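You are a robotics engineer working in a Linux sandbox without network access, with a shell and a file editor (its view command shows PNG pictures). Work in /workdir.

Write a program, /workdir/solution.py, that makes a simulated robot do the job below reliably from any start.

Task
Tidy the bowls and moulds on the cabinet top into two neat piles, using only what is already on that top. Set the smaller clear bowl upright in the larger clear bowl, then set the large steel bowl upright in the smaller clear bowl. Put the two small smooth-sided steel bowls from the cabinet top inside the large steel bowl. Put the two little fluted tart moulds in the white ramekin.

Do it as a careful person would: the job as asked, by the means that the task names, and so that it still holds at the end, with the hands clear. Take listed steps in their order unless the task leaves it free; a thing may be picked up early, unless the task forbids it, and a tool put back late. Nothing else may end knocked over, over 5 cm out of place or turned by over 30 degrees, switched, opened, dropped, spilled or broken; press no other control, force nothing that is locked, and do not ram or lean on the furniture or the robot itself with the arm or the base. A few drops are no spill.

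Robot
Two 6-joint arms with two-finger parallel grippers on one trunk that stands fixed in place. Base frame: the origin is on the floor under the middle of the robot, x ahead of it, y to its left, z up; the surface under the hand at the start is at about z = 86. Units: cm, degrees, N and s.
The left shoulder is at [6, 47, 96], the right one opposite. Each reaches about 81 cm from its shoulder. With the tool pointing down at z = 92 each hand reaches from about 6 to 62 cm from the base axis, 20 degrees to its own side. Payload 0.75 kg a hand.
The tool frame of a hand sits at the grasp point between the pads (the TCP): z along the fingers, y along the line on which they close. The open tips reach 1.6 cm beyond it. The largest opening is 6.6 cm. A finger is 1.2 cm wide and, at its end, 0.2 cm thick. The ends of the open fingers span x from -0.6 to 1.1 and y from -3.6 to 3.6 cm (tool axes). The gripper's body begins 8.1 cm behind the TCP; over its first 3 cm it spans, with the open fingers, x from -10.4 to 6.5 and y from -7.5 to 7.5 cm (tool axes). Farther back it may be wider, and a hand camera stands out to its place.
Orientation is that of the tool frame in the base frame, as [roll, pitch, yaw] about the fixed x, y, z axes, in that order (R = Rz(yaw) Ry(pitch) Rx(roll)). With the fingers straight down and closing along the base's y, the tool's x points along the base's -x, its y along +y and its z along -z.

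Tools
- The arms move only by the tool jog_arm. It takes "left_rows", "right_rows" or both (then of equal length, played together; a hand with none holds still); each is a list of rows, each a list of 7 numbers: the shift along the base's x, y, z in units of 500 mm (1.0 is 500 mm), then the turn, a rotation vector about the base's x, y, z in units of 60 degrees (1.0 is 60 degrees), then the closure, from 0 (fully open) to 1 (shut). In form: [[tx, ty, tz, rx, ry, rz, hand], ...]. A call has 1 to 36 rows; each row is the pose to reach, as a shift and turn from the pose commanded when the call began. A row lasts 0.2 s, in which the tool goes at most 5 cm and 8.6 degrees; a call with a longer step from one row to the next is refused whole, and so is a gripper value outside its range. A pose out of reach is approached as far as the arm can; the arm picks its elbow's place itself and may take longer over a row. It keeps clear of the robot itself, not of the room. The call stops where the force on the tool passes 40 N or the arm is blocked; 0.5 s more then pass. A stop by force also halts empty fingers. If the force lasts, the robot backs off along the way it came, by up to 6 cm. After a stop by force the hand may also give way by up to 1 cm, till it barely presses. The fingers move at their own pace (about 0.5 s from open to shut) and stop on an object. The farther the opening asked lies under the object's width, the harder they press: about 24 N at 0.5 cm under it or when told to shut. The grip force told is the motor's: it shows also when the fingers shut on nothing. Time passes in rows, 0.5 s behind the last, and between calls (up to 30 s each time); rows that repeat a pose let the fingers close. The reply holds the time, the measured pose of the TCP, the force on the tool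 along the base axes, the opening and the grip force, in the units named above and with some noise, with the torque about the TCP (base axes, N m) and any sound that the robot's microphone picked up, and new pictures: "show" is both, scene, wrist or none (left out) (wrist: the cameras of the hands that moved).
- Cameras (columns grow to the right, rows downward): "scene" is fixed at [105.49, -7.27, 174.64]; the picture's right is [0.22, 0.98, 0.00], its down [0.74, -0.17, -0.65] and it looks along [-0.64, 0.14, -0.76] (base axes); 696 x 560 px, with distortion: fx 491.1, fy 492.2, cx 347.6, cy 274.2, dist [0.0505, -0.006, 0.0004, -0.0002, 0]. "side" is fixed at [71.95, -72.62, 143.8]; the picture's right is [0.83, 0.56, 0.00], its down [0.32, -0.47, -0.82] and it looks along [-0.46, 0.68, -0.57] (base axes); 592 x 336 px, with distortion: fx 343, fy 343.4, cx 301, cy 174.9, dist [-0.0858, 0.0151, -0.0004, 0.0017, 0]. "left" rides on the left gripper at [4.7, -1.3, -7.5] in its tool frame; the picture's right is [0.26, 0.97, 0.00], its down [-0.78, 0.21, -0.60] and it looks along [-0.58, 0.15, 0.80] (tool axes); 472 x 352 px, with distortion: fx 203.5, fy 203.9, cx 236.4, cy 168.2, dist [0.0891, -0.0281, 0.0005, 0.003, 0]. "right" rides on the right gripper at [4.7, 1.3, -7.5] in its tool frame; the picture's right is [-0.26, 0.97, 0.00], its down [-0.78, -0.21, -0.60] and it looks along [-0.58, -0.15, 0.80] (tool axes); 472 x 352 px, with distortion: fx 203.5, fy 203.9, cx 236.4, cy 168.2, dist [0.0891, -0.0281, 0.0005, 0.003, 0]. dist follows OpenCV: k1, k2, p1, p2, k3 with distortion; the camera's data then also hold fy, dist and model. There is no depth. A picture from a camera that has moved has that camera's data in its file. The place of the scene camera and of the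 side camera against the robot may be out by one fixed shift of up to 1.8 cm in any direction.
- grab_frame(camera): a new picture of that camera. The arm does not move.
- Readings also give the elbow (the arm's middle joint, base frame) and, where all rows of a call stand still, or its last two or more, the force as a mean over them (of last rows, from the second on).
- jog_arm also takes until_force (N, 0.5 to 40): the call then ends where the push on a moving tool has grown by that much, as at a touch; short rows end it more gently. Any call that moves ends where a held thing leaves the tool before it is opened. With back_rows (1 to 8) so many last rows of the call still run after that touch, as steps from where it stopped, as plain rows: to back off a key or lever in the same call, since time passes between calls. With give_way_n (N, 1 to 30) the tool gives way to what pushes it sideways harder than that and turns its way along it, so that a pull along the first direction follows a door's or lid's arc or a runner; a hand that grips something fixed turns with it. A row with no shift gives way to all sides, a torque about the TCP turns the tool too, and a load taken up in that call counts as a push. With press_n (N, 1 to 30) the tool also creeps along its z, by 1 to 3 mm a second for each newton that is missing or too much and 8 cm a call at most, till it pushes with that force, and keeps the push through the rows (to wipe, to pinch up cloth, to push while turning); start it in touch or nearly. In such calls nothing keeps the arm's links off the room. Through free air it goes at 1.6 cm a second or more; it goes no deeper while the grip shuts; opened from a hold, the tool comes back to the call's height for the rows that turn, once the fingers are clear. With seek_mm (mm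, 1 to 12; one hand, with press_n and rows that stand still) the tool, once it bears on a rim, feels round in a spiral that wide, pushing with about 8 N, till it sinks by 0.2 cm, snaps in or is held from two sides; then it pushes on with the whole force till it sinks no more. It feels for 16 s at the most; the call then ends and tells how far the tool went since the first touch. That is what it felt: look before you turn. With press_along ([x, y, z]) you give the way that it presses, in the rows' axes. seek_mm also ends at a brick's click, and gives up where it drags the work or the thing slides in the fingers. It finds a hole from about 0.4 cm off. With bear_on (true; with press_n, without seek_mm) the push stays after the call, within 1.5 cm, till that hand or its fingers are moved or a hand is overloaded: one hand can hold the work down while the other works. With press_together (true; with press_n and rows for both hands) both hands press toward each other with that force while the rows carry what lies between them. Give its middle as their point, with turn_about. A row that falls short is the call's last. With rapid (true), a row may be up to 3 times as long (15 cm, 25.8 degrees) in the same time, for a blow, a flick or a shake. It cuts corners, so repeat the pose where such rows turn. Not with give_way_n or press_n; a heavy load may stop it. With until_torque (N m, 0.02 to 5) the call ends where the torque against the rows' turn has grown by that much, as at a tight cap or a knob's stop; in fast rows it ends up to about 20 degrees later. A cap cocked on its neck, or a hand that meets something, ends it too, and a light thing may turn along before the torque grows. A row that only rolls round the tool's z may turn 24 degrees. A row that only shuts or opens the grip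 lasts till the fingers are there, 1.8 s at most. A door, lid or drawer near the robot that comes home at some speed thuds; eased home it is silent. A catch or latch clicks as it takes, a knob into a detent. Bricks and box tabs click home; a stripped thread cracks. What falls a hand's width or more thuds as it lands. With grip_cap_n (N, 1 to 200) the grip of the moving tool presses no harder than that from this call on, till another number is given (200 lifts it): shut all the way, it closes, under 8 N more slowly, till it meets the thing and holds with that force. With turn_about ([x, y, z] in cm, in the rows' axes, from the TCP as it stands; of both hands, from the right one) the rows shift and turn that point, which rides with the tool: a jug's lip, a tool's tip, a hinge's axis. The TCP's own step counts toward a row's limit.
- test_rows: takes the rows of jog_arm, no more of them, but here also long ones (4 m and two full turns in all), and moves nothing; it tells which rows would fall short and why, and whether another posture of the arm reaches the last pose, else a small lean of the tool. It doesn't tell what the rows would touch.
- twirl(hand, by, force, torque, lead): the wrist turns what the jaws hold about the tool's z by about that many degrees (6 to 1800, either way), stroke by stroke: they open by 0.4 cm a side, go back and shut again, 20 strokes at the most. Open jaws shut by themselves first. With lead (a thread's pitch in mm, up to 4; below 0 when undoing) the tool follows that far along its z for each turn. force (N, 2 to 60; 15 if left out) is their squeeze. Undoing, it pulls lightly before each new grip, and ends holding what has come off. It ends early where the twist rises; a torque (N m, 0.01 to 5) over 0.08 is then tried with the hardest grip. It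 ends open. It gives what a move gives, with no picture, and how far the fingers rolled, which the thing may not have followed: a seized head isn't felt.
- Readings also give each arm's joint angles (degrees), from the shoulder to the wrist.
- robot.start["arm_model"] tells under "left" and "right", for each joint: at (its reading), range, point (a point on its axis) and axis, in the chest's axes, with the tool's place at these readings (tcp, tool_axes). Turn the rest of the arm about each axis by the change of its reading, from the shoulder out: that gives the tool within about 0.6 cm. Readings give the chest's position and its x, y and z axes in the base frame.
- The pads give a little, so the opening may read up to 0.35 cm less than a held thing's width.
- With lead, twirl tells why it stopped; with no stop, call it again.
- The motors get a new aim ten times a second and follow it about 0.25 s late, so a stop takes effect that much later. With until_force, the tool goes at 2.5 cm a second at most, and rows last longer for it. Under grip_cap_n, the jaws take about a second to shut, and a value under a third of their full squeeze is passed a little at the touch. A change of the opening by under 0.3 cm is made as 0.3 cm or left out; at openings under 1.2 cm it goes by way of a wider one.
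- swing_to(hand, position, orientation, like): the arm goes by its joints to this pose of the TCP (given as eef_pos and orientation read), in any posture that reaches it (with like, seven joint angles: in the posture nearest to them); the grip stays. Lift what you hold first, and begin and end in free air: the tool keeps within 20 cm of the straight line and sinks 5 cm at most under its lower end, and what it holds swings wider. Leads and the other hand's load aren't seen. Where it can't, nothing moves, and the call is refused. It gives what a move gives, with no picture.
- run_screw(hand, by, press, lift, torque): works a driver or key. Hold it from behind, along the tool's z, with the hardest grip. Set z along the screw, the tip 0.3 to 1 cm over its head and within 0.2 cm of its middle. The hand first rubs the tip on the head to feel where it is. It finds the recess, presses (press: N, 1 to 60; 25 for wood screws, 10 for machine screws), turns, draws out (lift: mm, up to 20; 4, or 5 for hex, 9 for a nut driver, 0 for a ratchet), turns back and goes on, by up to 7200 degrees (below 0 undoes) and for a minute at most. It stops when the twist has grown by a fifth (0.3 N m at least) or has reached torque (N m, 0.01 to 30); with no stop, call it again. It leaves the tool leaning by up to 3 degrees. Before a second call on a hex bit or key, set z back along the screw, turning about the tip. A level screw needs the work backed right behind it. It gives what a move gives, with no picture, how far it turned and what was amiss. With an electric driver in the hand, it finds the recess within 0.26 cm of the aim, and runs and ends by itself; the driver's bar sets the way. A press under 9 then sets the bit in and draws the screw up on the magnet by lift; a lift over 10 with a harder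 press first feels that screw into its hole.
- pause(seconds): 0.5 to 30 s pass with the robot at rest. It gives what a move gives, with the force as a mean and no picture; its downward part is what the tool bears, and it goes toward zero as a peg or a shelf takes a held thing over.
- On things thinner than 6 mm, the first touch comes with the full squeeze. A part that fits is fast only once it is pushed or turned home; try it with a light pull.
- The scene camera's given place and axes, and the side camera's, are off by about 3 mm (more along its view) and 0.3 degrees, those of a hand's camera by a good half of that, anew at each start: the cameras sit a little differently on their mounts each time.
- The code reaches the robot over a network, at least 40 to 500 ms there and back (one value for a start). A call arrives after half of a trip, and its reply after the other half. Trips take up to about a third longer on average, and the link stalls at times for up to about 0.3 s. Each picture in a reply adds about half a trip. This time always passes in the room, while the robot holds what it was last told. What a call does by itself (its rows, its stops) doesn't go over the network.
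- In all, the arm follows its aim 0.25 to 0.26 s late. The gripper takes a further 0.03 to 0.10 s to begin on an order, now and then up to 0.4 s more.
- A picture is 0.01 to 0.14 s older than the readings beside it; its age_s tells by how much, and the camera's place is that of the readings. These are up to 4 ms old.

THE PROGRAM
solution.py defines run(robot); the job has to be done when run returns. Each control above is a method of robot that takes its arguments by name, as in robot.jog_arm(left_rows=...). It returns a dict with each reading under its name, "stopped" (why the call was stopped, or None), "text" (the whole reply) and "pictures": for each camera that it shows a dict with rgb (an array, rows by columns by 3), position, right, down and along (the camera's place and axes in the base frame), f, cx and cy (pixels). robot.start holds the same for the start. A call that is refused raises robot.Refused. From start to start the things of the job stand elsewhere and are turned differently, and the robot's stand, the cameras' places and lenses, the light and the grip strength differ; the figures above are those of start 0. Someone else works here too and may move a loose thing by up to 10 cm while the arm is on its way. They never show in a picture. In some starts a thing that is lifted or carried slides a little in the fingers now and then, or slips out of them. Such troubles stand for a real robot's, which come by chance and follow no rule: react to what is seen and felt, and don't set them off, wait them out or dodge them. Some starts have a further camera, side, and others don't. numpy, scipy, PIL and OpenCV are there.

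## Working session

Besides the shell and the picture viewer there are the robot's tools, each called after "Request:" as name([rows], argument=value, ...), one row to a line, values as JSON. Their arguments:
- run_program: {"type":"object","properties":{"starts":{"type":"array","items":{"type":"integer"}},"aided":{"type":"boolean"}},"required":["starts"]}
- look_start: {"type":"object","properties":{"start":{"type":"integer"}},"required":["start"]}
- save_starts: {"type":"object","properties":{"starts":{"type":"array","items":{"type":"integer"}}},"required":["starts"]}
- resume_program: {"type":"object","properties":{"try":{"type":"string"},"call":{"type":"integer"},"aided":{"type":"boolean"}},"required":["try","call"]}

Start 0 reads:
clock: 0.0
left_eef_pos: [36.16, 67.66, 109.33]
left_orientation: [-178.8, -1.7, -180.0]
left_ft_force: [0.3, 0.0, 0.3]
left_wrist_torque: [-0.03, 0.05, 0.0]
left_opening: 6.6
left_finger_force: 0.0
left_joint angles: [-34.4, 3.0, 0.0, 80.0, 0.0, 99.1, -34.4]
left_elbow: [12.2, 51.29, 125.58]
right_eef_pos: [30.08, -18.76, 110.82]
right_orientation: [-179.7, -0.3, 180.0]
right_ft_force: [-0.8, -0.5, 0.0]
right_wrist_torque: [-0.01, 0.08, -0.02]
right_opening: 6.6
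right_finger_force: 0.1
right_joint angles: [49.5, 3.4, 0.0, 76.6, 0.1, 100.4, 49.5]
right_elbow: [10.99, -41.12, 125.6]
chest position: [0.0, -0.0, 96.0]
chest axes: [[1.0, 0.0, 0.0], [0.0, 1.0, 0.0], [0.0, 0.0, 1.0]]
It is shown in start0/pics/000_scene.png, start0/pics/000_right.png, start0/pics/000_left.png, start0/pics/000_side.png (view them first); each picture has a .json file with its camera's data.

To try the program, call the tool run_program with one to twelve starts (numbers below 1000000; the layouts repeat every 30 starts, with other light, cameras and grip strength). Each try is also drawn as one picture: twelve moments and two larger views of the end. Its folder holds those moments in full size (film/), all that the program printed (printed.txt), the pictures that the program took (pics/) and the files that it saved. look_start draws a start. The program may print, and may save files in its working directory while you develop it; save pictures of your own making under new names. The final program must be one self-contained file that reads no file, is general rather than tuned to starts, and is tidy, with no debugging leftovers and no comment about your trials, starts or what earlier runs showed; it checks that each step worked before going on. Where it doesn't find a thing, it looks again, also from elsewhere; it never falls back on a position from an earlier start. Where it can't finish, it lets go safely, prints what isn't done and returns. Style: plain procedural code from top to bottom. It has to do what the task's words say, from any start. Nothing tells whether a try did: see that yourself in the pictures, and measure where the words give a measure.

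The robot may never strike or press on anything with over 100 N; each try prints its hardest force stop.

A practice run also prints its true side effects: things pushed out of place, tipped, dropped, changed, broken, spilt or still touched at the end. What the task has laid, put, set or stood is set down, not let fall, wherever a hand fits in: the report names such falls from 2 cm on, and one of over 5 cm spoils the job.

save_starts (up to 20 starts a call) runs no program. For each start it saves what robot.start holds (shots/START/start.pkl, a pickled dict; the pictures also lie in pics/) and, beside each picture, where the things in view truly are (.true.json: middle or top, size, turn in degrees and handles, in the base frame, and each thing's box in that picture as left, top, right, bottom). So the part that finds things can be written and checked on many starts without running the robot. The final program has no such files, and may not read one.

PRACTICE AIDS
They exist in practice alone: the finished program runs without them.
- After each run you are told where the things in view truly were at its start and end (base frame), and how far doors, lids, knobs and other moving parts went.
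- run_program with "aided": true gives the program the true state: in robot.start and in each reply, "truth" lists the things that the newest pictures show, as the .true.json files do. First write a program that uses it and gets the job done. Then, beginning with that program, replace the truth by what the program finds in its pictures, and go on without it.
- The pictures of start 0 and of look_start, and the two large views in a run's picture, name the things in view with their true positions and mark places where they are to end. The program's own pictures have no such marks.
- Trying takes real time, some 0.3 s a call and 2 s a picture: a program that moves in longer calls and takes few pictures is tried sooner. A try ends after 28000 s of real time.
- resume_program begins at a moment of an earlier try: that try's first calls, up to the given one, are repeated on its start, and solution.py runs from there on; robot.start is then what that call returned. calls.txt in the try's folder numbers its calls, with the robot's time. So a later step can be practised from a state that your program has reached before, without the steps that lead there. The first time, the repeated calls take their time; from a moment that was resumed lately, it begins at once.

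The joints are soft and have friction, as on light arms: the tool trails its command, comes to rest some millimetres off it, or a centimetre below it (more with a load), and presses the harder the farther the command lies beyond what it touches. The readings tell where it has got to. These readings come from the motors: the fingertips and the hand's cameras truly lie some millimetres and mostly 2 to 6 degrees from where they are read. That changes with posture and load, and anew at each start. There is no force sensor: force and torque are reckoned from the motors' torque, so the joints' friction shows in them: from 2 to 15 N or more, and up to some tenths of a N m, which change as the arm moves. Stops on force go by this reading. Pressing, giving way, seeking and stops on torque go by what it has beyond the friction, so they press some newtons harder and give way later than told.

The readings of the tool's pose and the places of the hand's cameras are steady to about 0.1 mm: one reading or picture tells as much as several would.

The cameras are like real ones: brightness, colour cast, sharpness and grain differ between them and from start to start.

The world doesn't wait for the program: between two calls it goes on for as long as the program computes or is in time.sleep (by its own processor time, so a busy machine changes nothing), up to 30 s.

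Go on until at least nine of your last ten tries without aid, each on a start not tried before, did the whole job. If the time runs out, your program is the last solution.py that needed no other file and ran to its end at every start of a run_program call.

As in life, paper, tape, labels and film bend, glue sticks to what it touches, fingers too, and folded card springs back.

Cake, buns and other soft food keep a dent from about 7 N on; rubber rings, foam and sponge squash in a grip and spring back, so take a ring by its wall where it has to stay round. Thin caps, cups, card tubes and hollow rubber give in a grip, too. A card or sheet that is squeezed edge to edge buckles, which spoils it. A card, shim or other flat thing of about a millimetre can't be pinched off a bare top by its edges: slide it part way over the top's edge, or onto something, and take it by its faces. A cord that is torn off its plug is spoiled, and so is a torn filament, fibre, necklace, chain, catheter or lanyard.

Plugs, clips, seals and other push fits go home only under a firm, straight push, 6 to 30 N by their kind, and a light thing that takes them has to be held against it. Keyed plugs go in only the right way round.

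```bash
cd /workdir; ls -laR . | head -50; cat start0/pics/*.json; nproc; free -g; python3 -V; python3 -c "import cv2, scipy, numpy; print(cv2.__version__, scipy.__version__, numpy.__version__)"; pip list 2>/dev/null
```

```text
.:
total 16
drwxr-xr-x  4 agent agent 4096 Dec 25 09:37 .
drwxr-xr-x 22 root  root  4096 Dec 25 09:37 ..
drwxr-xr-x  2 agent agent 4096 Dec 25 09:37 pics
drwxr-xr-x  3 agent agent 4096 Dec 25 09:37 start0

./pics:
total 8
drwxr-xr-x 2 agent agent 4096 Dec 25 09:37 .
drwxr-xr-x 4 agent agent 4096 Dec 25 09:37 ..

./start0:
total 12
drwxr-xr-x 3 agent agent 4096 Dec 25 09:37 .
drwxr-xr-x 4 agent agent 4096 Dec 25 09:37 ..
drwxr-xr-x 2 agent agent 4096 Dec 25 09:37 pics

./start0/pics:
total 1224
drwxr-xr-x 2 agent agent   4096 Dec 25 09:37 .
drwxr-xr-x 3 agent agent   4096 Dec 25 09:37 ..
-rw-r--r-- 1 agent agent    273 Jan  1  1970 000_left.json
-rw-r--r-- 1 agent agent 208203 Jan  1  1970 000_left.png
-rw-r--r-- 1 agent agent    276 Jan  1  1970 000_right.json
-rw-r--r-- 1 agent agent 253024 Jan  1  1970 000_right.png
-rw-r--r-- 1 agent agent    272 Jan  1  1970 000_scene.json
-rw-r--r-- 1 agent agent 453537 Jan  1  1970 000_scene.png
-rw-r--r-- 1 agent agent    274 Jan  1  1970 000_side.json
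-rw-r--r-- 1 agent agent 307232 Jan  1  1970 000_side.png
{"position": [31.76, 66.65, 117.12], "right": [-0.2566, 0.9664, -0.012], "down": [0.7935, 0.2177, 0.5683], "along": [0.5519, 0.1363, -0.8227], "f": 203.5, "cx": 236.4, "cy": 168.2, "fy": 203.9, "dist": [0.0891, -0.0281, 0.0005, 0.003, 0], "model": "radial", "age_s": 0.044}{"position": [25.49, -17.49, 118.36], "right": [0.2551, 0.9669, -0.0063], "down": [0.7789, -0.2017, 0.5938], "along": [0.5728, -0.1564, -0.8046], "f": 203.5, "cx": 236.4, "cy": 168.2, "fy": 203.9, "dist": [0.0891, -0.0281, 0.0005, 0.003, 0], "model": "radial", "age_s": 0.043}{"position": [105.49, -7.27, 174.64], "right": [0.2207, 0.9753, 0.0], "down": [0.739, -0.1672, -0.6526], "along": [-0.6365, 0.144, -0.7577], "f": 491.1, "cx": 347.6, "cy": 274.2, "fy": 492.2, "dist": [0.0505, -0.006, 0.0004, -0.0002, 0], "model": "radial", "age_s": 0.031}{"position": [71.95, -72.62, 143.8], "right": [0.8274, 0.5616, 0.0], "down": [0.3195, -0.4707, -0.8224], "along": [-0.4619, 0.6804, -0.5689], "f": 343.0, "cx": 301.0, "cy": 174.9, "fy": 343.4, "dist": [-0.0858, 0.0151, -0.0004, 0.0017, 0], "model": "radial", "age_s": 0.046}2
               total        used        free      shared  buff/cache   available
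Mem:               3           0           3           0           0           3
Swap:              0           0           0
Python 3.13.15
4.12.0 1.16.1 2.3.5
```

View /workdir/start0/pics/000_scene.png

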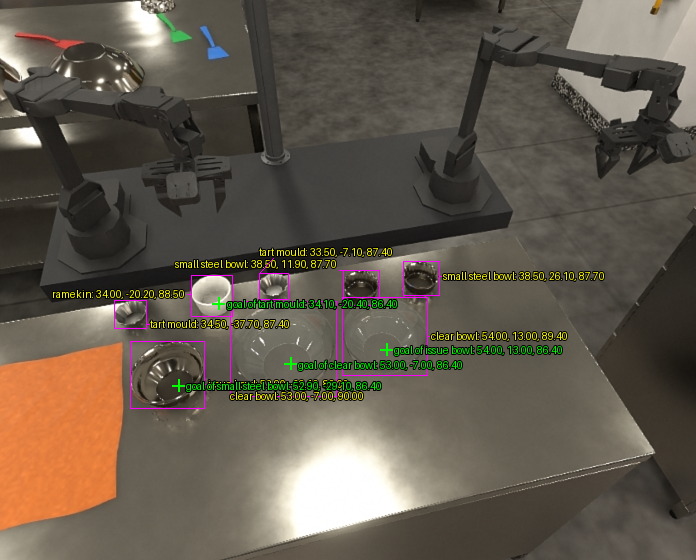

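View /workdir/start0/pics/000_right.png

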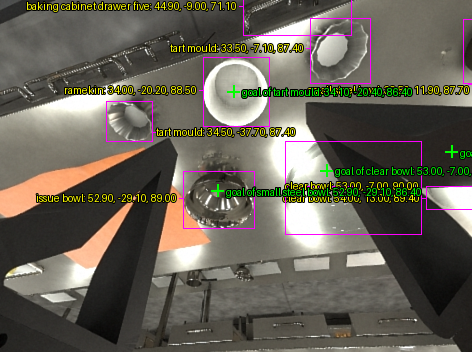

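View /workdir/start0/pics/000_left.png

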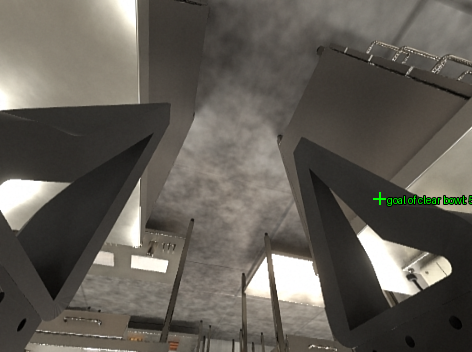

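View /workdir/start0/pics/000_side.png

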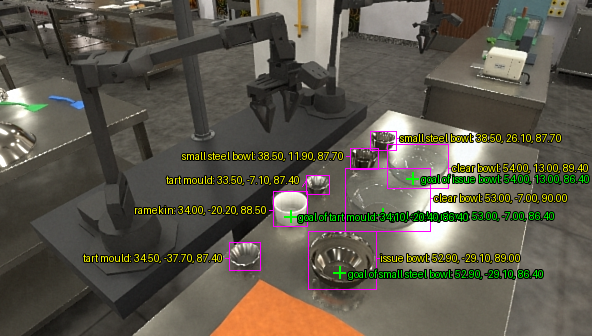

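Request:
save_starts(starts=[0,1,2,3,4,5,6,7,8,9,10,11,12,13,14,15,16,17,18,19])

```text
shots/0: start.pkl, pics/000_scene.true.json, pics/000_right.true.json, pics/000_left.true.json, pics/000_side.true.json
shots/1: start.pkl, pics/000_scene.true.json, pics/000_right.true.json, pics/000_left.true.json, pics/000_side.true.json
shots/2: start.pkl, pics/000_scene.true.json, pics/000_right.true.json, pics/000_left.true.json, pics/000_side.true.json
shots/3: start.pkl, pics/000_scene.true.json, pics/000_right.true.json, pics/000_left.true.json, pics/000_side.true.json
shots/4: start.pkl, pics/000_scene.true.json, pics/000_right.true.json, pics/000_left.true.json, pics/000_side.true.json
shots/5: start.pkl, pics/000_scene.true.json, pics/000_right.true.json, pics/000_left.true.json, pics/000_side.true.json
shots/6: start.pkl, pics/000_scene.true.json, pics/000_right.true.json, pics/000_left.true.json, pics/000_side.true.json
shots/7: start.pkl, pics/000_scene.true.json, pics/000_right.true.json, pics/000_left.true.json, pics/000_side.true.json
shots/8: start.pkl, pics/000_scene.true.json, pics/000_right.true.json, pics/000_left.true.json, pics/000_side.true.json
shots/9: start.pkl, pics/000_scene.true.json, pics/000_right.true.json, pics/000_left.true.json, pics/000_side.true.json
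shots/10: start.pkl, pics/000_scene.true.json, pics/000_right.true.json, pics/000_left.true.json, pics/000_side.true.json
shots/11: start.pkl, pics/000_scene.true.json, pics/000_right.true.json, pics/000_left.true.json, pics/000_side.true.json
shots/12: start.pkl, pics/000_scene.true.json, pics/000_right.true.json, pics/000_left.true.json, pics/000_side.true.json
shots/13: start.pkl, pics/000_scene.true.json, pics/000_right.true.json, pics/000_left.true.json, pics/000_side.true.json
shots/14: start.pkl, pics/000_scene.true.json, pics/000_right.true.json, pics/000_left.true.json, pics/000_side.true.json
shots/15: start.pkl, pics/000_scene.true.json, pics/000_right.true.json, pics/000_left.true.json, pics/000_side.true.json
shots/16: start.pkl, pics/000_scene.true.json, pics/000_right.true.json, pics/000_left.true.json, pics/000_side.true.json
shots/17: start.pkl, pics/000_scene.true.json, pics/000_right.true.json, pics/000_left.true.json, pics/000_side.true.json
shots/18: start.pkl, pics/000_scene.true.json, pics/000_right.true.json, pics/000_left.true.json, pics/000_side.true.json
shots/19: start.pkl, pics/000_scene.true.json, pics/000_right.true.json, pics/000_left.true.json, pics/000_side.true.json
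```

```bash
cd /workdir; ls shots/0 shots/0/pics; cat shots/0/pics/000_scene.true.json; echo; python3 -c "
import pickle
d=pickle.load(open('shots/0/start.pkl','rb'))
for k,v in d.items():
    if k=='pictures':
        for c,p in v.items(): print(c,{a:(b if a!='rgb' else b.shape) for a,b in p.items()})
    else: print(k,repr(v))
"
```

```text
shots/0:
pics
start.pkl

shots/0/pics:
000_left.json
000_left.png
000_left.true.json
000_right.json
000_right.png
000_right.true.json
000_scene.json
000_scene.png
000_scene.true.json
000_side.json
000_side.png
000_side.true.json
{"time_s": 0.0, "things": [{"name": "clear bowl", "centre": [54.0, 13.0, 89.4], "size": [17.0, 17.0, 6.9], "yaw": 90.0, "tilt": 0, "foot_top_z": [86.0, 92.9], "box": [342, 297, 427, 375]}, {"name": "glass bowl", "top": [53.0, -7.0, 86.4], "size": [8.1, 8.1], "yaw": 90.0}, {"name": "issue bowl", "centre": [52.9, -29.1, 89.0], "size": [13.0, 13.0, 6.1], "yaw": 111.0, "tilt": 0, "foot_top_z": [86.0, 92.1], "box": [130, 341, 204, 408]}, {"name": "glass bowl", "top": [54.0, 13.0, 86.4], "size": [7.0, 7.0], "yaw": 90.0}, {"name": "small steel bowl", "centre": [38.5, 11.9, 87.7], "size": [7.6, 7.8, 3.4], "yaw": -70.0, "tilt": 0, "foot_top_z": [86.0, 89.4], "box": [343, 270, 379, 305]}, {"name": "store bowl", "top": [52.9, -29.1, 86.4], "size": [5.7, 5.7], "yaw": 111.0}, {"name": "small steel bowl", "centre": [38.5, 26.1, 87.7], "size": [7.6, 7.8, 3.4], "yaw": -171.0, "tilt": 0, "foot_top_z": [86.0, 89.4], "box": [403, 261, 439, 295]}, {"name": "tart mould", "centre": [33.5, -7.1, 87.4], "size": [6.4, 5.5, 2.7], "yaw": 136.0, "tilt": 0, "foot_top_z": [86.0, 88.7], "box": [259, 273, 288, 299]}, {"name": "ramekin", "top": [34.1, -20.4, 86.4], "size": [4.9, 4.9], "yaw": 107.0}, {"name": "tart mould", "centre": [34.5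, -37.7, 87.4], "size": [6.4, 5.5, 2.7], "yaw": 106.0, "tilt": 0, "foot_top_z": [86.0, 88.7], "box": [114, 300, 146, 328]}, {"name": "ramekin", "centre": [34.0, -20.2, 88.5], "size": [8.0, 8.2, 5.0], "yaw": 107.0, "tilt": 0, "foot_top_z": [86.0, 91.0], "box": [191, 275, 232, 316]}, {"name": "clear bowl", "centre": [53.0, -7.0, 90.0], "size": [20.0, 20.0, 8.1], "yaw": 90.0, "tilt": 0, "foot_top_z": [86.0, 94.1], "box": [230, 301, 336, 396]}, {"name": "baking cabinet drawer five", "centre": [44.9, -9.0, 71.1], "handles": [[26.8, -9.0, 73.0]], "moves": "slides", "axis": [-1.0, 0.0, 0.0], "now": 0.0, "shut_open": [0.0, 36.8]}]}
stopped None
text 'clock: 0.0\nleft_eef_pos: [36.16, 67.66, 109.33]\nleft_orientation: [-178.8, -1.7, -180.0]\nleft_ft_force: [0.3, 0.0, 0.3]\nleft_wrist_torque: [-0.03, 0.05, 0.0]\nleft_opening: 6.6\nleft_finger_force: 0.0\nleft_joint angles: [-34.4, 3.0, 0.0, 80.0, 0.0, 99.1, -34.4]\nleft_elbow: [12.2, 51.29, 125.58]\nright_eef_pos: [30.08, -18.76, 110.82]\nright_orientation: [-179.7, -0.3, 180.0]\nright_ft_force: [-0.8, -0.5, 0.0]\nright_wrist_torque: [-0.01, 0.08, -0.02]\nright_opening: 6.6\nright_finger_force: 0.1\nright_joint angles: [49.5, 3.4, 0.0, 76.6, 0.1, 100.4, 49.5]\nright_elbow: [10.99, -41.12, 125.6]\nchest position: [0.0, -0.0, 96.0]\nchest axes: [[1.0, 0.0, 0.0], [0.0, 1.0, 0.0], [0.0, 0.0, 1.0]]'
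clock 0.0
left_eef_pos [36.16, 67.66, 109.33]
left_orientation [-178.8, -1.7, -180.0]
left_ft_force [0.3, 0.0, 0.3]
left_wrist_torque [-0.03, 0.05, 0.0]
left_opening 6.6
left_finger_force 0.0
left_joint angles [-34.4, 3.0, 0.0, 80.0, 0.0, 99.1, -34.4]
left_elbow [12.2, 51.29, 125.58]
right_eef_pos [30.08, -18.76, 110.82]
right_orientation [-179.7, -0.3, 180.0]
right_ft_force [-0.8, -0.5, 0.0]
right_wrist_torque [-0.01, 0.08, -0.02]
right_opening 6.6
right_finger_force 0.1
right_joint angles [49.5, 3.4, 0.0, 76.6, 0.1, 100.4, 49.5]
right_elbow [10.99, -41.12, 125.6]
chest position [0.0, -0.0, 96.0]
chest axes [[1.0, 0.0, 0.0], [0.0, 1.0, 0.0], [0.0, 0.0, 1.0]]
scene {'position': array([105.49,  -7.27, 174.64]), 'right': array([0.2207, 0.9753, 0.    ]), 'down': array([ 0.739 , -0.1672, -0.6526]), 'along': array([-0.6365,  0.144 , -0.7577]), 'f': 491.1, 'cx': 347.6, 'cy': 274.2, 'fy': 492.2, 'dist': array([ 0.0505, -0.006 ,  0.0004, -0.0002,  0.    ]), 'model': 'radial', 'age_s': 0.031, 'rgb': (560, 696, 3)}
right {'position': array([ 25.49, -17.49, 118.36]), 'right': array([ 0.2551,  0.9669, -0.0063]), 'down': array([ 0.7789, -0.2017,  0.5938]), 'along': array([ 0.5728, -0.1564, -0.8046]), 'f': 203.5, 'cx': 236.4, 'cy': 168.2, 'fy': 203.9, 'dist': array([ 0.0891, -0.0281,  0.0005,  0.003 ,  0.    ]), 'model': 'radial', 'age_s': 0.043, 'rgb': (352, 472, 3)}
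left {'position': array([ 31.76,  66.65, 117.12]), 'right': array([-0.2566,  0.9664, -0.012 ]), 'down': array([0.7935, 0.2177, 0.5683]), 'along': array([ 0.5519,  0.1363, -0.8227]), 'f': 203.5, 'cx': 236.4, 'cy': 168.2, 'fy': 203.9, 'dist': array([ 0.0891, -0.0281,  0.0005,  0.003 ,  0.    ]), 'model': 'radial', 'age_s': 0.044, 'rgb': (352, 472, 3)}
side {'position': array([ 71.95, -72.62, 143.8 ]), 'right': array([0.8274, 0.5616, 0.    ]), 'down': array([ 0.3195, -0.4707, -0.8224]), 'along': array([-0.4619,  0.6804, -0.5689]), 'f': 343.0, 'cx': 301.0, 'cy': 174.9, 'fy': 343.4, 'dist': array([-0.0858,  0.0151, -0.0004,  0.0017,  0.    ]), 'model': 'radial', 'age_s': 0.046, 'rgb': (336, 592, 3)}
arm_model {'left': {'at': [-34.38, 3.02, 0.01, 79.97, -0.05, 99.14, -34.42], 'range': [[-175.0, 175.0], [-104.0, 70.0], [0.0, 0.0], [2.0, 178.0], [-175.0, 175.0], [-105.0, 126.0], [-175.0, 175.0]], 'point': [[6.0, 47.0, -4.81], [6.0, 47.0, 0.0], [6.0, 47.0, 0.0], [12.21, 51.25, 29.64], [28.6, 62.46, 32.08], [36.79, 68.07, 33.3], [36.46, 67.85, 22.84]], 'axis': [[0.0, 0.0, -1.0], [-0.5647, 0.8253, 0.0], [0.0, 0.0, 0.0], [-0.5647, 0.8253, 0.0], [-0.8191, -0.5605, -0.122], [-0.5648, 0.8253, 0.0008], [0.0312, 0.0204, 0.9993]], 'slides': [False, False, False, False, False, False, False], 'tcp': [36.17, 67.66, 13.34], 'tool_axes': [[-0.9995, 0.0001, 0.0304], [-0.0005, 0.9998, -0.0204], [-0.0304, -0.0204, -0.9993]]}, 'right': {'at': [49.54, 3.38, 0.0, 76.64, 0.05, 100.42, 49.47], 'range': [[-175.0, 175.0], [-104.0, 70.0], [0.0, 0.0], [2.0, 178.0], [-175.0, 175.0], [-105.0, 126.0], [-175.0, 175.0]], 'point': [[6.0, -47.0, -4.8], [6.0, -47.0, 0.0], [6.0, -47.0, 0.0], [11.0, -41.13, 29.6], [23.79, -26.15, 33.06], [30.18, -18.65, 34.8], [30.12, -18.71, 24.32]], 'axis': [[0.0, 0.0, 1.0], [-0.7608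, 0.6489, 0.0], [0.0, 0.0, 0.0], [-0.7608, 0.6489, 0.0], [0.6391, 0.7493, 0.1733], [-0.7609, 0.6488, 0.0009], [-0.0056, -0.0052, -1.0]], 'slides': [False, False, False, False, False, False, False], 'tcp': [30.07, -18.76, 14.82], 'tool_axes': [[-1.0, -0.0005, 0.0048], [-0.0005, 1.0, -0.0052], [-0.0048, -0.0052, -1.0]]}}
```

Request:
save_starts(starts=[20,21,22,23,24,25,26,27,28,29,30,31,32,33,34,35,36,37,38,39])

```text
shots/20: start.pkl, pics/000_scene.true.json, pics/000_right.true.json, pics/000_left.true.json, pics/000_side.true.json
shots/21: start.pkl, pics/000_scene.true.json, pics/000_right.true.json, pics/000_left.true.json, pics/000_side.true.json
shots/22: start.pkl, pics/000_scene.true.json, pics/000_right.true.json, pics/000_left.true.json, pics/000_side.true.json
shots/23: start.pkl, pics/000_scene.true.json, pics/000_right.true.json, pics/000_left.true.json, pics/000_side.true.json
shots/24: start.pkl, pics/000_scene.true.json, pics/000_right.true.json, pics/000_left.true.json, pics/000_side.true.json
shots/25: start.pkl, pics/000_scene.true.json, pics/000_right.true.json, pics/000_left.true.json, pics/000_side.true.json
shots/26: start.pkl, pics/000_scene.true.json, pics/000_right.true.json, pics/000_left.true.json, pics/000_side.true.json
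shots/27: start.pkl, pics/000_scene.true.json, pics/000_right.true.json, pics/000_left.true.json, pics/000_side.true.json
shots/28: start.pkl, pics/000_scene.true.json, pics/000_right.true.json, pics/000_left.true.json, pics/000_side.true.json
shots/29: start.pkl, pics/000_scene.true.json, pics/000_right.true.json, pics/000_left.true.json, pics/000_side.true.json
shots/30: start.pkl, pics/000_scene.true.json, pics/000_right.true.json, pics/000_left.true.json, pics/000_side.true.json
shots/31: start.pkl, pics/000_scene.true.json, pics/000_right.true.json, pics/000_left.true.json, pics/000_side.true.json
shots/32: start.pkl, pics/000_scene.true.json, pics/000_right.true.json, pics/000_left.true.json, pics/000_side.true.json
shots/33: start.pkl, pics/000_scene.true.json, pics/000_right.true.json, pics/000_left.true.json, pics/000_side.true.json
shots/34: start.pkl, pics/000_scene.true.json, pics/000_right.true.json, pics/000_left.true.json, pics/000_side.true.json
shots/35: start.pkl, pics/000_scene.true.json, pics/000_right.true.json, pics/000_left.true.json, pics/000_side.true.json
shots/36: start.pkl, pics/000_scene.true.json, pics/000_right.true.json, pics/000_left.true.json, pics/000_side.true.json
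shots/37: start.pkl, pics/000_scene.true.json, pics/000_right.true.json, pics/000_left.true.json, pics/000_side.true.json
shots/38: start.pkl, pics/000_scene.true.json, pics/000_right.true.json, pics/000_left.true.json, pics/000_side.true.json
shots/39: start.pkl, pics/000_scene.true.json, pics/000_right.true.json, pics/000_left.true.json, pics/000_side.true.json
```

```bash
cd /workdir; cat > summ.py <<'E'
import pickle, json, numpy as np, os
for s in range(40):
    d=pickle.load(open(f'shots/{s}/start.pkl','rb'))
    T=json.load(open(f'shots/{s}/pics/000_scene.true.json'))['things']
    print(s, list(d['pictures']), d['left_eef_pos'], d['right_eef_pos'], d['pictures']['scene']['position'], d['pictures']['scene']['rgb'].shape, d['pictures']['scene']['f'], d['pictures']['left']['f'],d['pictures']['left']['rgb'].shape)
    o=[]
    for t in sorted(T,key=lambda t:(t['name'],t.get('size',[0])[0])):
        if 'centre' in t and 'size' in t:
            o.append(f"{t['name'][:6]}{t['size'][0]}({t['centre'][0]},{t['centre'][1]},{t['foot_top_z'][0]}){'T' if t['tilt'] else ''}")
    print('    ',' '.join(o))
E
python3 summ.py
```

```text
0 ['scene', 'right', 'left', 'side'] [36.16, 67.66, 109.33] [30.08, -18.76, 110.82] [105.49  -7.27 174.64] (560, 696, 3) 491.1 203.5 (352, 472, 3)
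     clear 17.0(54.0,13.0,86.0) clear 20.0(53.0,-7.0,86.0) issue 13.0(52.9,-29.1,86.0) rameki8.0(34.0,-20.2,86.0) small 7.6(38.5,11.9,86.0) small 7.6(38.5,26.1,86.0) tart m6.4(33.5,-7.1,86.0) tart m6.4(34.5,-37.7,86.0)
1 ['scene', 'right', 'left', 'side'] [36.08, 67.87, 109.54] [30.98, -17.16, 110.71] [ 74.68 -66.65 166.48] (560, 696, 3) 573.7 203.5 (352, 472, 3)
     clear 17.0(69.3,17.8,86.0) clear 20.0(58.5,-4.6,86.0) issue 13.0(66.3,-29.3,86.0) rameki8.0(39.9,-18.5,86.0) small 7.6(41.0,3.2,86.0) small 7.6(51.3,14.6,86.0) tart m6.4(42.0,-6.0,86.0) tart m6.4(40.0,-42.8,86.0)
2 ['scene', 'right', 'left', 'side'] [36.5, 29.89, 110.74] [28.2, -6.91, 110.59] [ 84.32 -25.19 169.21] (560, 696, 3) 513.3 203.5 (352, 472, 3)
     clear 17.0(62.3,38.2,86.0) clear 20.0(64.9,10.3,86.0) issue 13.0(59.2,-14.6,86.0) rameki8.0(38.4,-7.2,86.0) small 7.6(32.4,22.0,86.0) small 7.6(37.2,37.2,86.0) tart m6.4(43.6,8.3,86.0) tart m6.4(45.4,-19.2,86.0)
3 ['scene', 'right', 'left', 'side'] [33.31, 71.34, 109.42] [30.96, -17.3, 110.74] [103.09 -10.89 177.56] (560, 696, 3) 525.0 203.5 (352, 472, 3)
     clear 17.0(56.4,24.5,86.0) clear 20.0(54.7,-4.6,86.0) issue 13.0(57.9,-25.1,86.0) rameki8.0(32.8,-12.5,86.0) small 7.6(34.1,14.3,86.0) small 7.6(37.4,28.8,86.0) tart m6.4(36.4,-0.7,86.0) tart m6.4(34.5,-33.1,86.0)
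4 ['scene', 'right', 'left', 'side'] [34.54, 69.89, 109.41] [25.93, -13.0, 110.73] [116.51  33.78 180.35] (560, 696, 3) 489.2 203.5 (352, 472, 3)
     clear 17.0(65.0,23.6,86.0) issue 13.0(67.2,-27.9,86.0) rameki8.0(38.6,-18.3,86.0) small 7.6(40.6,5.3,86.0) small 7.6(44.3,26.6,86.0) tart m6.4(46.6,-7.2,86.0) tart m6.4(45.5,-30.9,86.0)
5 ['scene', 'right', 'left', 'side'] [36.18, 67.76, 109.12] [30.7, -17.75, 110.69] [115.41 -24.41 158.45] (560, 696, 3) 554.5 203.5 (352, 472, 3)
     clear 17.0(64.5,16.9,86.0) clear 20.0(59.9,-4.9,86.0) issue 13.0(62.5,-26.1,86.0) rameki8.0(49.1,-24.3,86.0) small 7.6(32.7,3.1,86.0) small 7.6(38.4,14.9,86.0) tart m6.4(32.7,-9.3,86.0) tart m6.4(37.7,-34.1,86.0)
6 ['scene', 'right', 'left', 'side'] [29.6, 19.46, 114.58] [28.41, -6.0, 110.59] [ 65.45 -52.32 162.15] (560, 696, 3) 509.2 203.5 (352, 472, 3)
     clear 17.0(53.5,30.6,86.0) clear 20.0(53.0,3.0,86.0) issue 13.0(58.2,-18.4,86.0) rameki8.0(36.3,-11.2,86.0) small 7.6(34.4,13.7,86.0) small 7.6(36.0,38.0,86.0) tart m6.4(32.2,-0.3,86.0) tart m6.4(44.0,-24.3,86.0)
7 ['scene', 'right', 'left', 'side'] [33.26, 71.43, 109.22] [26.35, -12.02, 110.7] [117.62 -26.81 158.75] (560, 696, 3) 556.3 203.5 (352, 472, 3)
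     clear 17.0(59.5,31.0,86.0) clear 20.0(53.0,-2.0,86.0) issue 13.0(59.7,-22.3,86.0) rameki8.0(35.9,-23.0,86.0) small 7.6(35.0,10.3,86.0) small 7.6(40.4,27.6,86.0) tart m6.4(33.6,-2.4,86.0) tart m6.4(34.8,-36.1,86.0)
8 ['scene', 'right', 'left', 'side'] [31.78, 72.88, 109.4] [26.81, -11.1, 110.74] [ 75.43  81.81 180.17] (560, 696, 3) 706.7 203.5 (352, 472, 3)
     clear 17.0(62.6,28.9,86.0) clear 20.0(57.5,4.6,86.0) issue 13.0(66.0,-17.1,86.0) rameki8.0(46.8,-16.2,86.0) small 7.6(32.9,13.2,86.0) small 7.6(36.4,28.5,86.0) tart m6.4(32.9,-0.3,86.0) tart m6.4(34.6,-33.5,86.0)
9 ['scene', 'right', 'left', 'side'] [36.03, 67.84, 109.36] [28.89, -20.47, 110.76] [155.74  21.15 179.75] (560, 696, 3) 715.3 203.5 (352, 472, 3)
     clear 17.0(64.5,20.7,86.0) clear 20.0(53.0,-7.0,86.0) issue 13.0(49.9,-27.8,86.0) rameki8.0(32.7,-21.5,86.0) small 7.6(37.7,3.4,86.0) small 7.6(44.7,15.2,86.0) tart m6.4(32.4,-6.1,86.0) tart m6.4(33.9,-35.7,86.0)
10 ['scene', 'right', 'left', 'side'] [24.23, 66.76, 112.74] [28.02, -7.28, 110.67] [ 69.19 -56.48 163.73] (560, 696, 3) 526.6 203.5 (352, 472, 3)
     clear 17.0(63.6,26.3,86.0) clear 20.0(58.0,3.0,86.0) issue 13.0(64.5,-18.2,86.0) rameki8.0(41.0,-9.8,86.0) small 7.6(37.9,13.1,86.0) small 7.6(41.9,35.7,86.0) tart m6.4(39.2,2.1,86.0) tart m6.4(46.1,-19.6,86.0)
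11 ['scene', 'right', 'left', 'side'] [33.82, 70.73, 109.35] [26.99, -10.66, 110.68] [121.39  25.07 164.3 ] (560, 696, 3) 492.3 203.5 (352, 472, 3)
     clear 17.0(56.8,27.0,86.0) clear 20.0(53.0,-2.0,86.0) issue 13.0(58.8,-24.7,86.0) rameki8.0(33.6,-14.5,86.0) small 7.6(33.5,5.6,86.0) small 7.6(33.3,18.7,86.0) tart m6.4(34.5,-4.4,86.0) tart m6.4(32.4,-26.4,86.0)
12 ['scene', 'right', 'left', 'side'] [30.68, 74.0, 109.4] [28.23, -6.76, 110.62] [150.22 -18.78 178.88] (560, 696, 3) 750.8 203.5 (352, 472, 3)
     clear 17.0(63.0,31.1,86.0) clear 20.0(53.0,3.0,86.0) issue 13.0(61.8,-19.8,86.0) rameki8.0(36.2,-8.9,86.0) small 7.6(33.0,13.7,86.0) small 7.6(37.0,26.3,86.0) tart m6.4(33.3,2.3,86.0) tart m6.4(34.3,-19.4,86.0)
13 ['scene', 'right', 'left', 'side'] [24.56, 66.43, 113.63] [27.04, -10.44, 113.0] [127.13   0.32 165.67] (560, 696, 3) 623.1 203.5 (352, 472, 3)
     clear 17.0(68.9,24.0,86.0) clear 20.0(57.5,0.9,86.0) issue 13.0(54.4,-19.2,86.0) rameki8.0(39.0,-11.4,86.0) small 7.6(40.1,19.3,86.0) small 7.6(38.8,33.6,86.0) tart m6.4(41.2,7.9,86.0) tart m6.4(37.8,-29.4,86.0)
14 ['scene', 'right', 'left', 'side'] [33.6, 70.96, 109.37] [30.69, -17.65, 110.68] [116.36  18.12 168.48] (560, 696, 3) 499.0 203.5 (352, 472, 3)
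     clear 17.0(54.7,23.9,86.0) clear 20.0(53.0,-2.0,86.0) issue 13.0(51.7,-20.3,86.0) rameki8.0(33.3,-21.9,86.0) small 7.6(36.2,10.1,86.0) small 7.6(36.5,28.3,86.0) tart m6.4(32.1,-1.1,86.0) tart m6.4(36.4,-35.5,86.0)
15 ['scene', 'right', 'left', 'side'] [33.88, 70.68, 109.49] [26.15, -12.59, 113.76] [ 97.57  51.89 186.3 ] (560, 696, 3) 508.1 203.5 (352, 472, 3)
     clear 17.0(71.8,20.7,86.0) clear 20.0(58.0,-2.0,86.0) issue 13.0(65.4,-21.9,86.0) rameki8.0(49.7,-24.6,86.0) small 7.6(39.1,7.4,86.0) small 7.6(37.7,29.9,86.0) tart m6.4(42.1,-3.9,86.0) tart m6.4(37.6,-28.1,86.0)
16 ['scene', 'right', 'left', 'side'] [30.46, 74.15, 109.5] [27.13, -10.31, 110.7] [ 60.76 -41.22 178.19] (560, 696, 3) 555.0 203.5 (352, 472, 3)
     clear 17.0(54.3,31.1,86.0) clear 20.0(58.5,2.1,86.0) issue 13.0(54.6,-19.0,86.0) rameki8.0(33.5,-9.4,86.0) small 7.6(35.4,14.0,86.0) small 7.6(35.0,26.8,86.0) tart m6.4(35.9,3.5,86.0) tart m6.4(35.3,-20.5,86.0)
17 ['scene', 'right', 'left', 'side'] [34.91, 69.44, 109.6] [26.82, -11.01, 110.72] [ 91.69 -32.22 176.25] (560, 696, 3) 539.2 203.5 (352, 472, 3)
     clear 17.0(55.9,20.5,86.0) clear 20.0(54.5,-3.9,86.0) issue 13.0(61.1,-24.6,86.0) rameki8.0(36.2,-17.1,86.0) small 7.6(35.5,3.6,86.0) small 7.6(35.3,16.7,86.0) tart m6.4(38.4,-6.8,86.0) tart m6.4(48.4,-26.3,86.0)
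18 ['scene', 'right', 'left', 'side'] [31.33, 73.36, 109.3] [27.91, -8.09, 113.09] [119.29 -31.98 203.  ] (560, 696, 3) 750.8 203.5 (352, 472, 3)
     clear 17.0(66.7,28.5,86.0) clear 20.0(53.0,3.0,86.0) issue 13.0(58.7,-19.3,86.0) rameki8.0(36.0,-9.8,86.0) small 7.6(36.0,11.4,86.0) small 7.6(40.2,25.4,86.0) tart m6.4(32.3,-0.1,86.0) tart m6.4(34.0,-21.0,86.0)
19 ['scene', 'right', 'left', 'side'] [33.23, 71.4, 109.63] [27.51, -9.1, 110.61] [ 59.07 -51.35 176.28] (560, 696, 3) 492.3 203.5 (352, 472, 3)
     clear 17.0(62.4,19.5,86.0) clear 20.0(53.0,-2.0,86.0) issue 13.0(56.8,-24.1,86.0) rameki8.0(33.5,-12.2,86.0) small 7.6(33.0,9.1,86.0) small 7.6(37.3,34.0,86.0) tart m6.4(33.6,-1.7,86.0) tart m6.4(40.3,-26.3,86.0)
20 ['scene', 'right', 'left', 'side'] [27.37, 76.67, 109.44] [28.87, -3.1, 110.51] [104.08  44.47 182.21] (560, 696, 3) 515.8 203.5 (352, 472, 3)
     clear 17.0(63.0,37.8,86.0) clear 20.0(65.1,9.3,86.0) issue 13.0(58.6,-15.3,86.0) rameki8.0(44.0,1.3,86.0) small 7.6(33.9,21.8,86.0) small 7.6(34.8,35.0,86.0) tart m6.4(33.2,5.3,86.0) tart m6.4(37.9,-19.0,86.0)
21 ['scene', 'right', 'left', 'side'] [36.12, 67.7, 109.3] [25.98, -12.91, 110.74] [125.85 -61.6  187.72] (560, 696, 3) 750.8 203.5 (352, 472, 3)
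     clear 17.0(63.9,16.5,86.0) clear 20.0(63.6,-7.6,86.0) issue 13.0(61.6,-27.5,86.0) rameki8.0(44.6,-20.1,86.0) small 7.6(40.0,1.8,86.0) small 7.6(44.2,23.1,86.0) tart m6.4(38.3,-10.5,86.0) tart m6.4(38.9,-42.4,86.0)
22 ['scene', 'right', 'left', 'side'] [23.54, 67.39, 113.64] [28.21, -6.64, 110.64] [ 89.41 -13.28 183.35] (560, 696, 3) 532.3 203.5 (352, 472, 3)
     clear 17.0(55.3,28.9,86.0) clear 20.0(60.3,3.7,86.0) issue 13.0(63.3,-16.8,86.0) rameki8.0(33.4,-11.4,86.0) small 7.6(36.0,21.0,86.0) small 7.6(34.1,33.8,86.0) tart m6.4(35.3,-0.7,86.0) tart m6.4(43.3,-16.7,86.0)
23 ['scene', 'right', 'left', 'side'] [28.38, 75.31, 110.65] [28.17, -7.06, 110.6] [ 83.43 -43.24 166.39] (560, 696, 3) 546.8 203.5 (352, 472, 3)
     clear 17.0(62.9,25.7,86.0) clear 20.0(53.0,3.0,86.0) issue 13.0(55.7,-15.9,86.0) rameki8.0(36.4,-5.0,86.0) small 7.6(32.7,27.2,86.0) small 7.6(39.5,38.2,86.0) tart m6.4(37.5,9.5,86.0) tart m6.4(32.3,-19.7,86.0)
24 ['scene', 'right', 'left', 'side'] [33.82, 70.76, 109.22] [26.38, -11.98, 112.95] [ 77.27 -50.03 160.59] (560, 696, 3) 552.7 203.5 (352, 472, 3)
     clear 17.0(56.3,21.6,86.0) clear 20.0(53.0,-2.0,86.0) issue 13.0(52.9,-20.0,86.0) rameki8.0(32.7,-17.0,86.0) small 7.6(36.0,8.3,86.0) small 7.6(34.7,19.6,86.0) tart m6.4(33.0,-2.5,86.0) tart m6.4(39.2,-28.1,86.0)
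25 ['scene', 'right', 'left', 'side'] [34.18, 70.27, 109.3] [31.22, -16.7, 110.73] [127.65   2.75 158.82] (560, 696, 3) 533.0 203.5 (352, 472, 3)
     clear 17.0(53.9,21.4,86.0) clear 20.0(57.5,-1.7,86.0) issue 13.0(62.4,-24.9,86.0) rameki8.0(34.0,-15.1,86.0) small 7.6(33.7,6.2,86.0) small 7.6(34.2,20.9,86.0) tart m6.4(31.2,-3.4,86.0) tart m6.4(43.3,-26.4,86.0)
26 ['scene', 'right', 'left', 'side'] [33.57, 71.01, 109.38] [26.84, -11.1, 110.68] [102.26  29.99 189.55] (560, 696, 3) 494.3 203.5 (352, 472, 3)
     clear 17.0(63.3,22.8,86.0) clear 20.0(53.0,-2.0,86.0) issue 13.0(49.9,-20.8,86.0) rameki8.0(35.1,-22.4,86.0) small 7.6(33.4,19.7,86.0) small 7.6(33.7,31.3,86.0) tart m6.4(32.2,-3.8,86.0) tart m6.4(35.8,-42.0,86.0)
27 ['scene', 'right', 'left', 'side'] [33.38, 71.17, 109.42] [26.78, -11.17, 110.72] [ 98.51  -8.4  185.74] (560, 696, 3) 499.9 203.5 (352, 472, 3)
     clear 17.0(57.4,24.3,86.0) clear 20.0(55.4,-2.0,86.0) issue 13.0(56.8,-23.9,86.0) rameki8.0(34.8,-23.3,86.0) small 7.6(36.7,21.7,86.0) small 7.6(39.2,32.0,86.0) tart m6.4(32.0,-3.4,86.0) tart m6.4(32.0,-37.7,86.0)
28 ['scene', 'right', 'left', 'side'] [31.06, 17.04, 110.73] [27.9, -8.14, 110.67] [ 91.71 -28.34 178.53] (560, 696, 3) 540.5 203.5 (352, 472, 3)
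     clear 17.0(52.6,32.3,86.0) clear 20.0(57.4,7.2,86.0) issue 13.0(63.5,-16.5,86.0) rameki8.0(36.0,-25.2,86.0) small 7.6(35.4,17.8,86.0) small 7.6(33.6,31.9,86.0) tart m6.4(34.9,-2.0,86.0) tart m6.4(34.3,-39.6,86.0)
29 ['scene', 'right', 'left', 'side'] [25.27, 65.65, 112.34] [26.55, -11.7, 110.72] [ 85.97 -49.83 160.32] (560, 696, 3) 502.5 203.5 (352, 472, 3)
     clear 17.0(56.2,30.1,86.0) clear 20.0(62.2,4.9,86.0) issue 13.0(61.4,-21.1,86.0) rameki8.0(46.9,-14.1,86.0) small 7.6(33.1,7.8,86.0) small 7.6(32.6,24.4,86.0) tart m6.4(32.0,-6.2,86.0) tart m6.4(35.4,-25.3,86.0)
30 ['scene', 'right', 'left', 'side'] [36.17, 67.66, 109.35] [29.73, -19.28, 110.8] [ 63.73 -50.76 177.35] (560, 696, 3) 489.2 203.5 (352, 472, 3)
     clear 17.0(54.0,13.0,86.0) clear 20.0(53.0,-7.0,86.0) issue 13.0(52.9,-29.1,86.0) rameki8.0(34.0,-20.2,86.0) small 7.6(38.5,11.9,86.0) small 7.6(38.5,26.1,86.0) tart m6.4(33.5,-7.1,86.0) tart m6.4(34.5,-37.7,86.0)
31 ['scene', 'right', 'left', 'side'] [36.09, 67.9, 109.57] [30.94, -17.2, 110.73] [ 93.21  52.73 185.3 ] (560, 696, 3) 696.2 203.5 (352, 472, 3)
     clear 17.0(69.3,17.8,86.0) clear 20.0(58.5,-4.6,86.0) issue 13.0(66.3,-29.3,86.0) rameki8.0(39.9,-18.5,86.0) small 7.6(41.0,3.2,86.0) small 7.6(51.3,14.6,86.0) tart m6.4(42.0,-6.0,86.0) tart m6.4(40.0,-42.8,86.0)
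32 ['scene', 'right', 'left', 'side'] [21.83, 68.73, 112.2] [28.74, -4.14, 110.56] [104.47  27.86 174.07] (560, 696, 3) 536.3 203.5 (352, 472, 3)
     clear 17.0(62.3,38.2,86.0) clear 20.0(64.9,10.3,86.0) issue 13.0(59.2,-14.6,86.0) rameki8.0(38.4,-7.2,86.0) small 7.6(32.5,22.0,86.0) small 7.6(37.2,37.2,86.0) tart m6.4(43.6,8.3,86.0) tart m6.4(45.4,-19.2,86.0)
33 ['scene', 'right', 'left', 'side'] [33.31, 71.36, 109.32] [26.45, -11.84, 113.12] [110.82  -6.88 171.57] (560, 696, 3) 526.1 203.5 (352, 472, 3)
     clear 17.0(56.4,24.5,86.0) clear 20.0(54.7,-4.6,86.0) issue 13.0(57.9,-25.1,86.0) rameki8.0(32.8,-12.5,86.0) small 7.6(34.1,14.3,86.0) small 7.6(37.4,28.8,86.0) tart m6.4(36.4,-0.7,86.0) tart m6.4(34.5,-33.1,86.0)
34 ['scene', 'right', 'left', 'side'] [34.51, 69.91, 109.43] [25.87, -13.13, 110.71] [108.84 -50.37 156.46] (560, 696, 3) 572.8 203.5 (352, 472, 3)
     clear 17.0(65.0,23.6,86.0) issue 13.0(67.2,-27.9,86.0) rameki8.0(38.6,-18.3,86.0) small 7.6(40.6,5.3,86.0) small 7.6(44.3,26.6,86.0) tart m6.4(46.6,-7.2,86.0) tart m6.4(45.5,-30.9,86.0)
35 ['scene', 'right', 'left', 'side'] [36.15, 67.77, 109.14] [29.38, -19.85, 110.72] [ 98.03 -29.09 173.7 ] (560, 696, 3) 542.3 203.5 (352, 472, 3)
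     clear 17.0(64.5,16.9,86.0) clear 20.0(59.9,-4.9,86.0) issue 13.0(62.5,-26.1,86.0) rameki8.0(49.1,-24.3,86.0) small 7.6(32.7,3.1,86.0) small 7.6(38.4,14.9,86.0) tart m6.4(32.7,-9.3,86.0) tart m6.4(37.7,-34.1,86.0)
36 ['scene', 'right', 'left', 'side'] [30.83, 17.48, 110.75] [27.69, -8.8, 112.8] [ 67.27 -36.83 173.94] (560, 696, 3) 472.2 203.5 (352, 472, 3)
     clear 17.0(53.5,30.6,86.0) clear 20.0(53.0,3.0,86.0) issue 13.0(58.2,-18.4,86.0) rameki8.0(36.3,-11.2,86.0) small 7.6(34.4,13.7,86.0) small 7.6(36.0,38.0,86.0) tart m6.4(32.2,-0.3,86.0) tart m6.4(44.0,-24.3,86.0)
37 ['scene', 'right', 'left', 'side'] [33.25, 71.42, 109.3] [27.0, -10.57, 112.78] [109.04  20.44 181.69] (560, 696, 3) 510.6 203.5 (352, 472, 3)
     clear 17.0(59.5,31.0,86.0) clear 20.0(53.0,-2.0,86.0) issue 13.0(59.7,-22.3,86.0) rameki8.0(35.9,-23.0,86.0) small 7.6(35.0,10.3,86.0) small 7.6(40.4,27.6,86.0) tart m6.4(33.6,-2.4,86.0) tart m6.4(34.8,-36.1,86.0)
38 ['scene', 'right', 'left', 'side'] [31.73, 72.88, 109.45] [26.56, -11.63, 110.72] [127.19  33.37 162.66] (560, 696, 3) 528.1 203.5 (352, 472, 3)
     clear 17.0(62.6,28.9,86.0) clear 20.0(57.5,4.6,86.0) issue 13.0(66.0,-17.1,86.0) rameki8.0(46.8,-16.2,86.0) small 7.6(32.9,13.2,86.0) small 7.6(36.4,28.5,86.0) tart m6.4(32.9,-0.3,86.0) tart m6.4(34.6,-33.5,86.0)
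39 ['scene', 'right', 'left', 'side'] [36.03, 67.84, 109.49] [25.51, -13.75, 114.74] [ 88.41 -44.43 172.91] (560, 696, 3) 588.9 203.5 (352, 472, 3)
     clear 17.0(64.5,20.7,86.0) clear 20.0(53.0,-7.0,86.0) issue 13.0(49.9,-27.8,86.0) rameki8.0(32.7,-21.5,86.0) small 7.6(37.7,3.4,86.0) small 7.6(44.7,15.2,86.0) tart m6.4(32.4,-6.1,86.0) tart m6.4(33.9,-35.7,86.0)
```

```bash
cd /workdir; mkdir -p v; python3 -c "
import pickle, cv2, numpy as np
for g in range(3):
    ims=[]
    for s in range(g*9,g*9+9):
        d=pickle.load(open(f'shots/{s}/start.pkl','rb'))
        im=cv2.resize(d['pictures']['scene']['rgb'],(640,515))[:,:,::-1].copy()
        cv2.putText(im,str(s),(5,25),0,1,(0,255,255),2)
        ims.append(im)
    cv2.imwrite(f'v/m{g}.png',np.vstack([np.hstack(ims[i*3:i*3+3]) for i in range(3)]))
"
```

```text
(no output)
```

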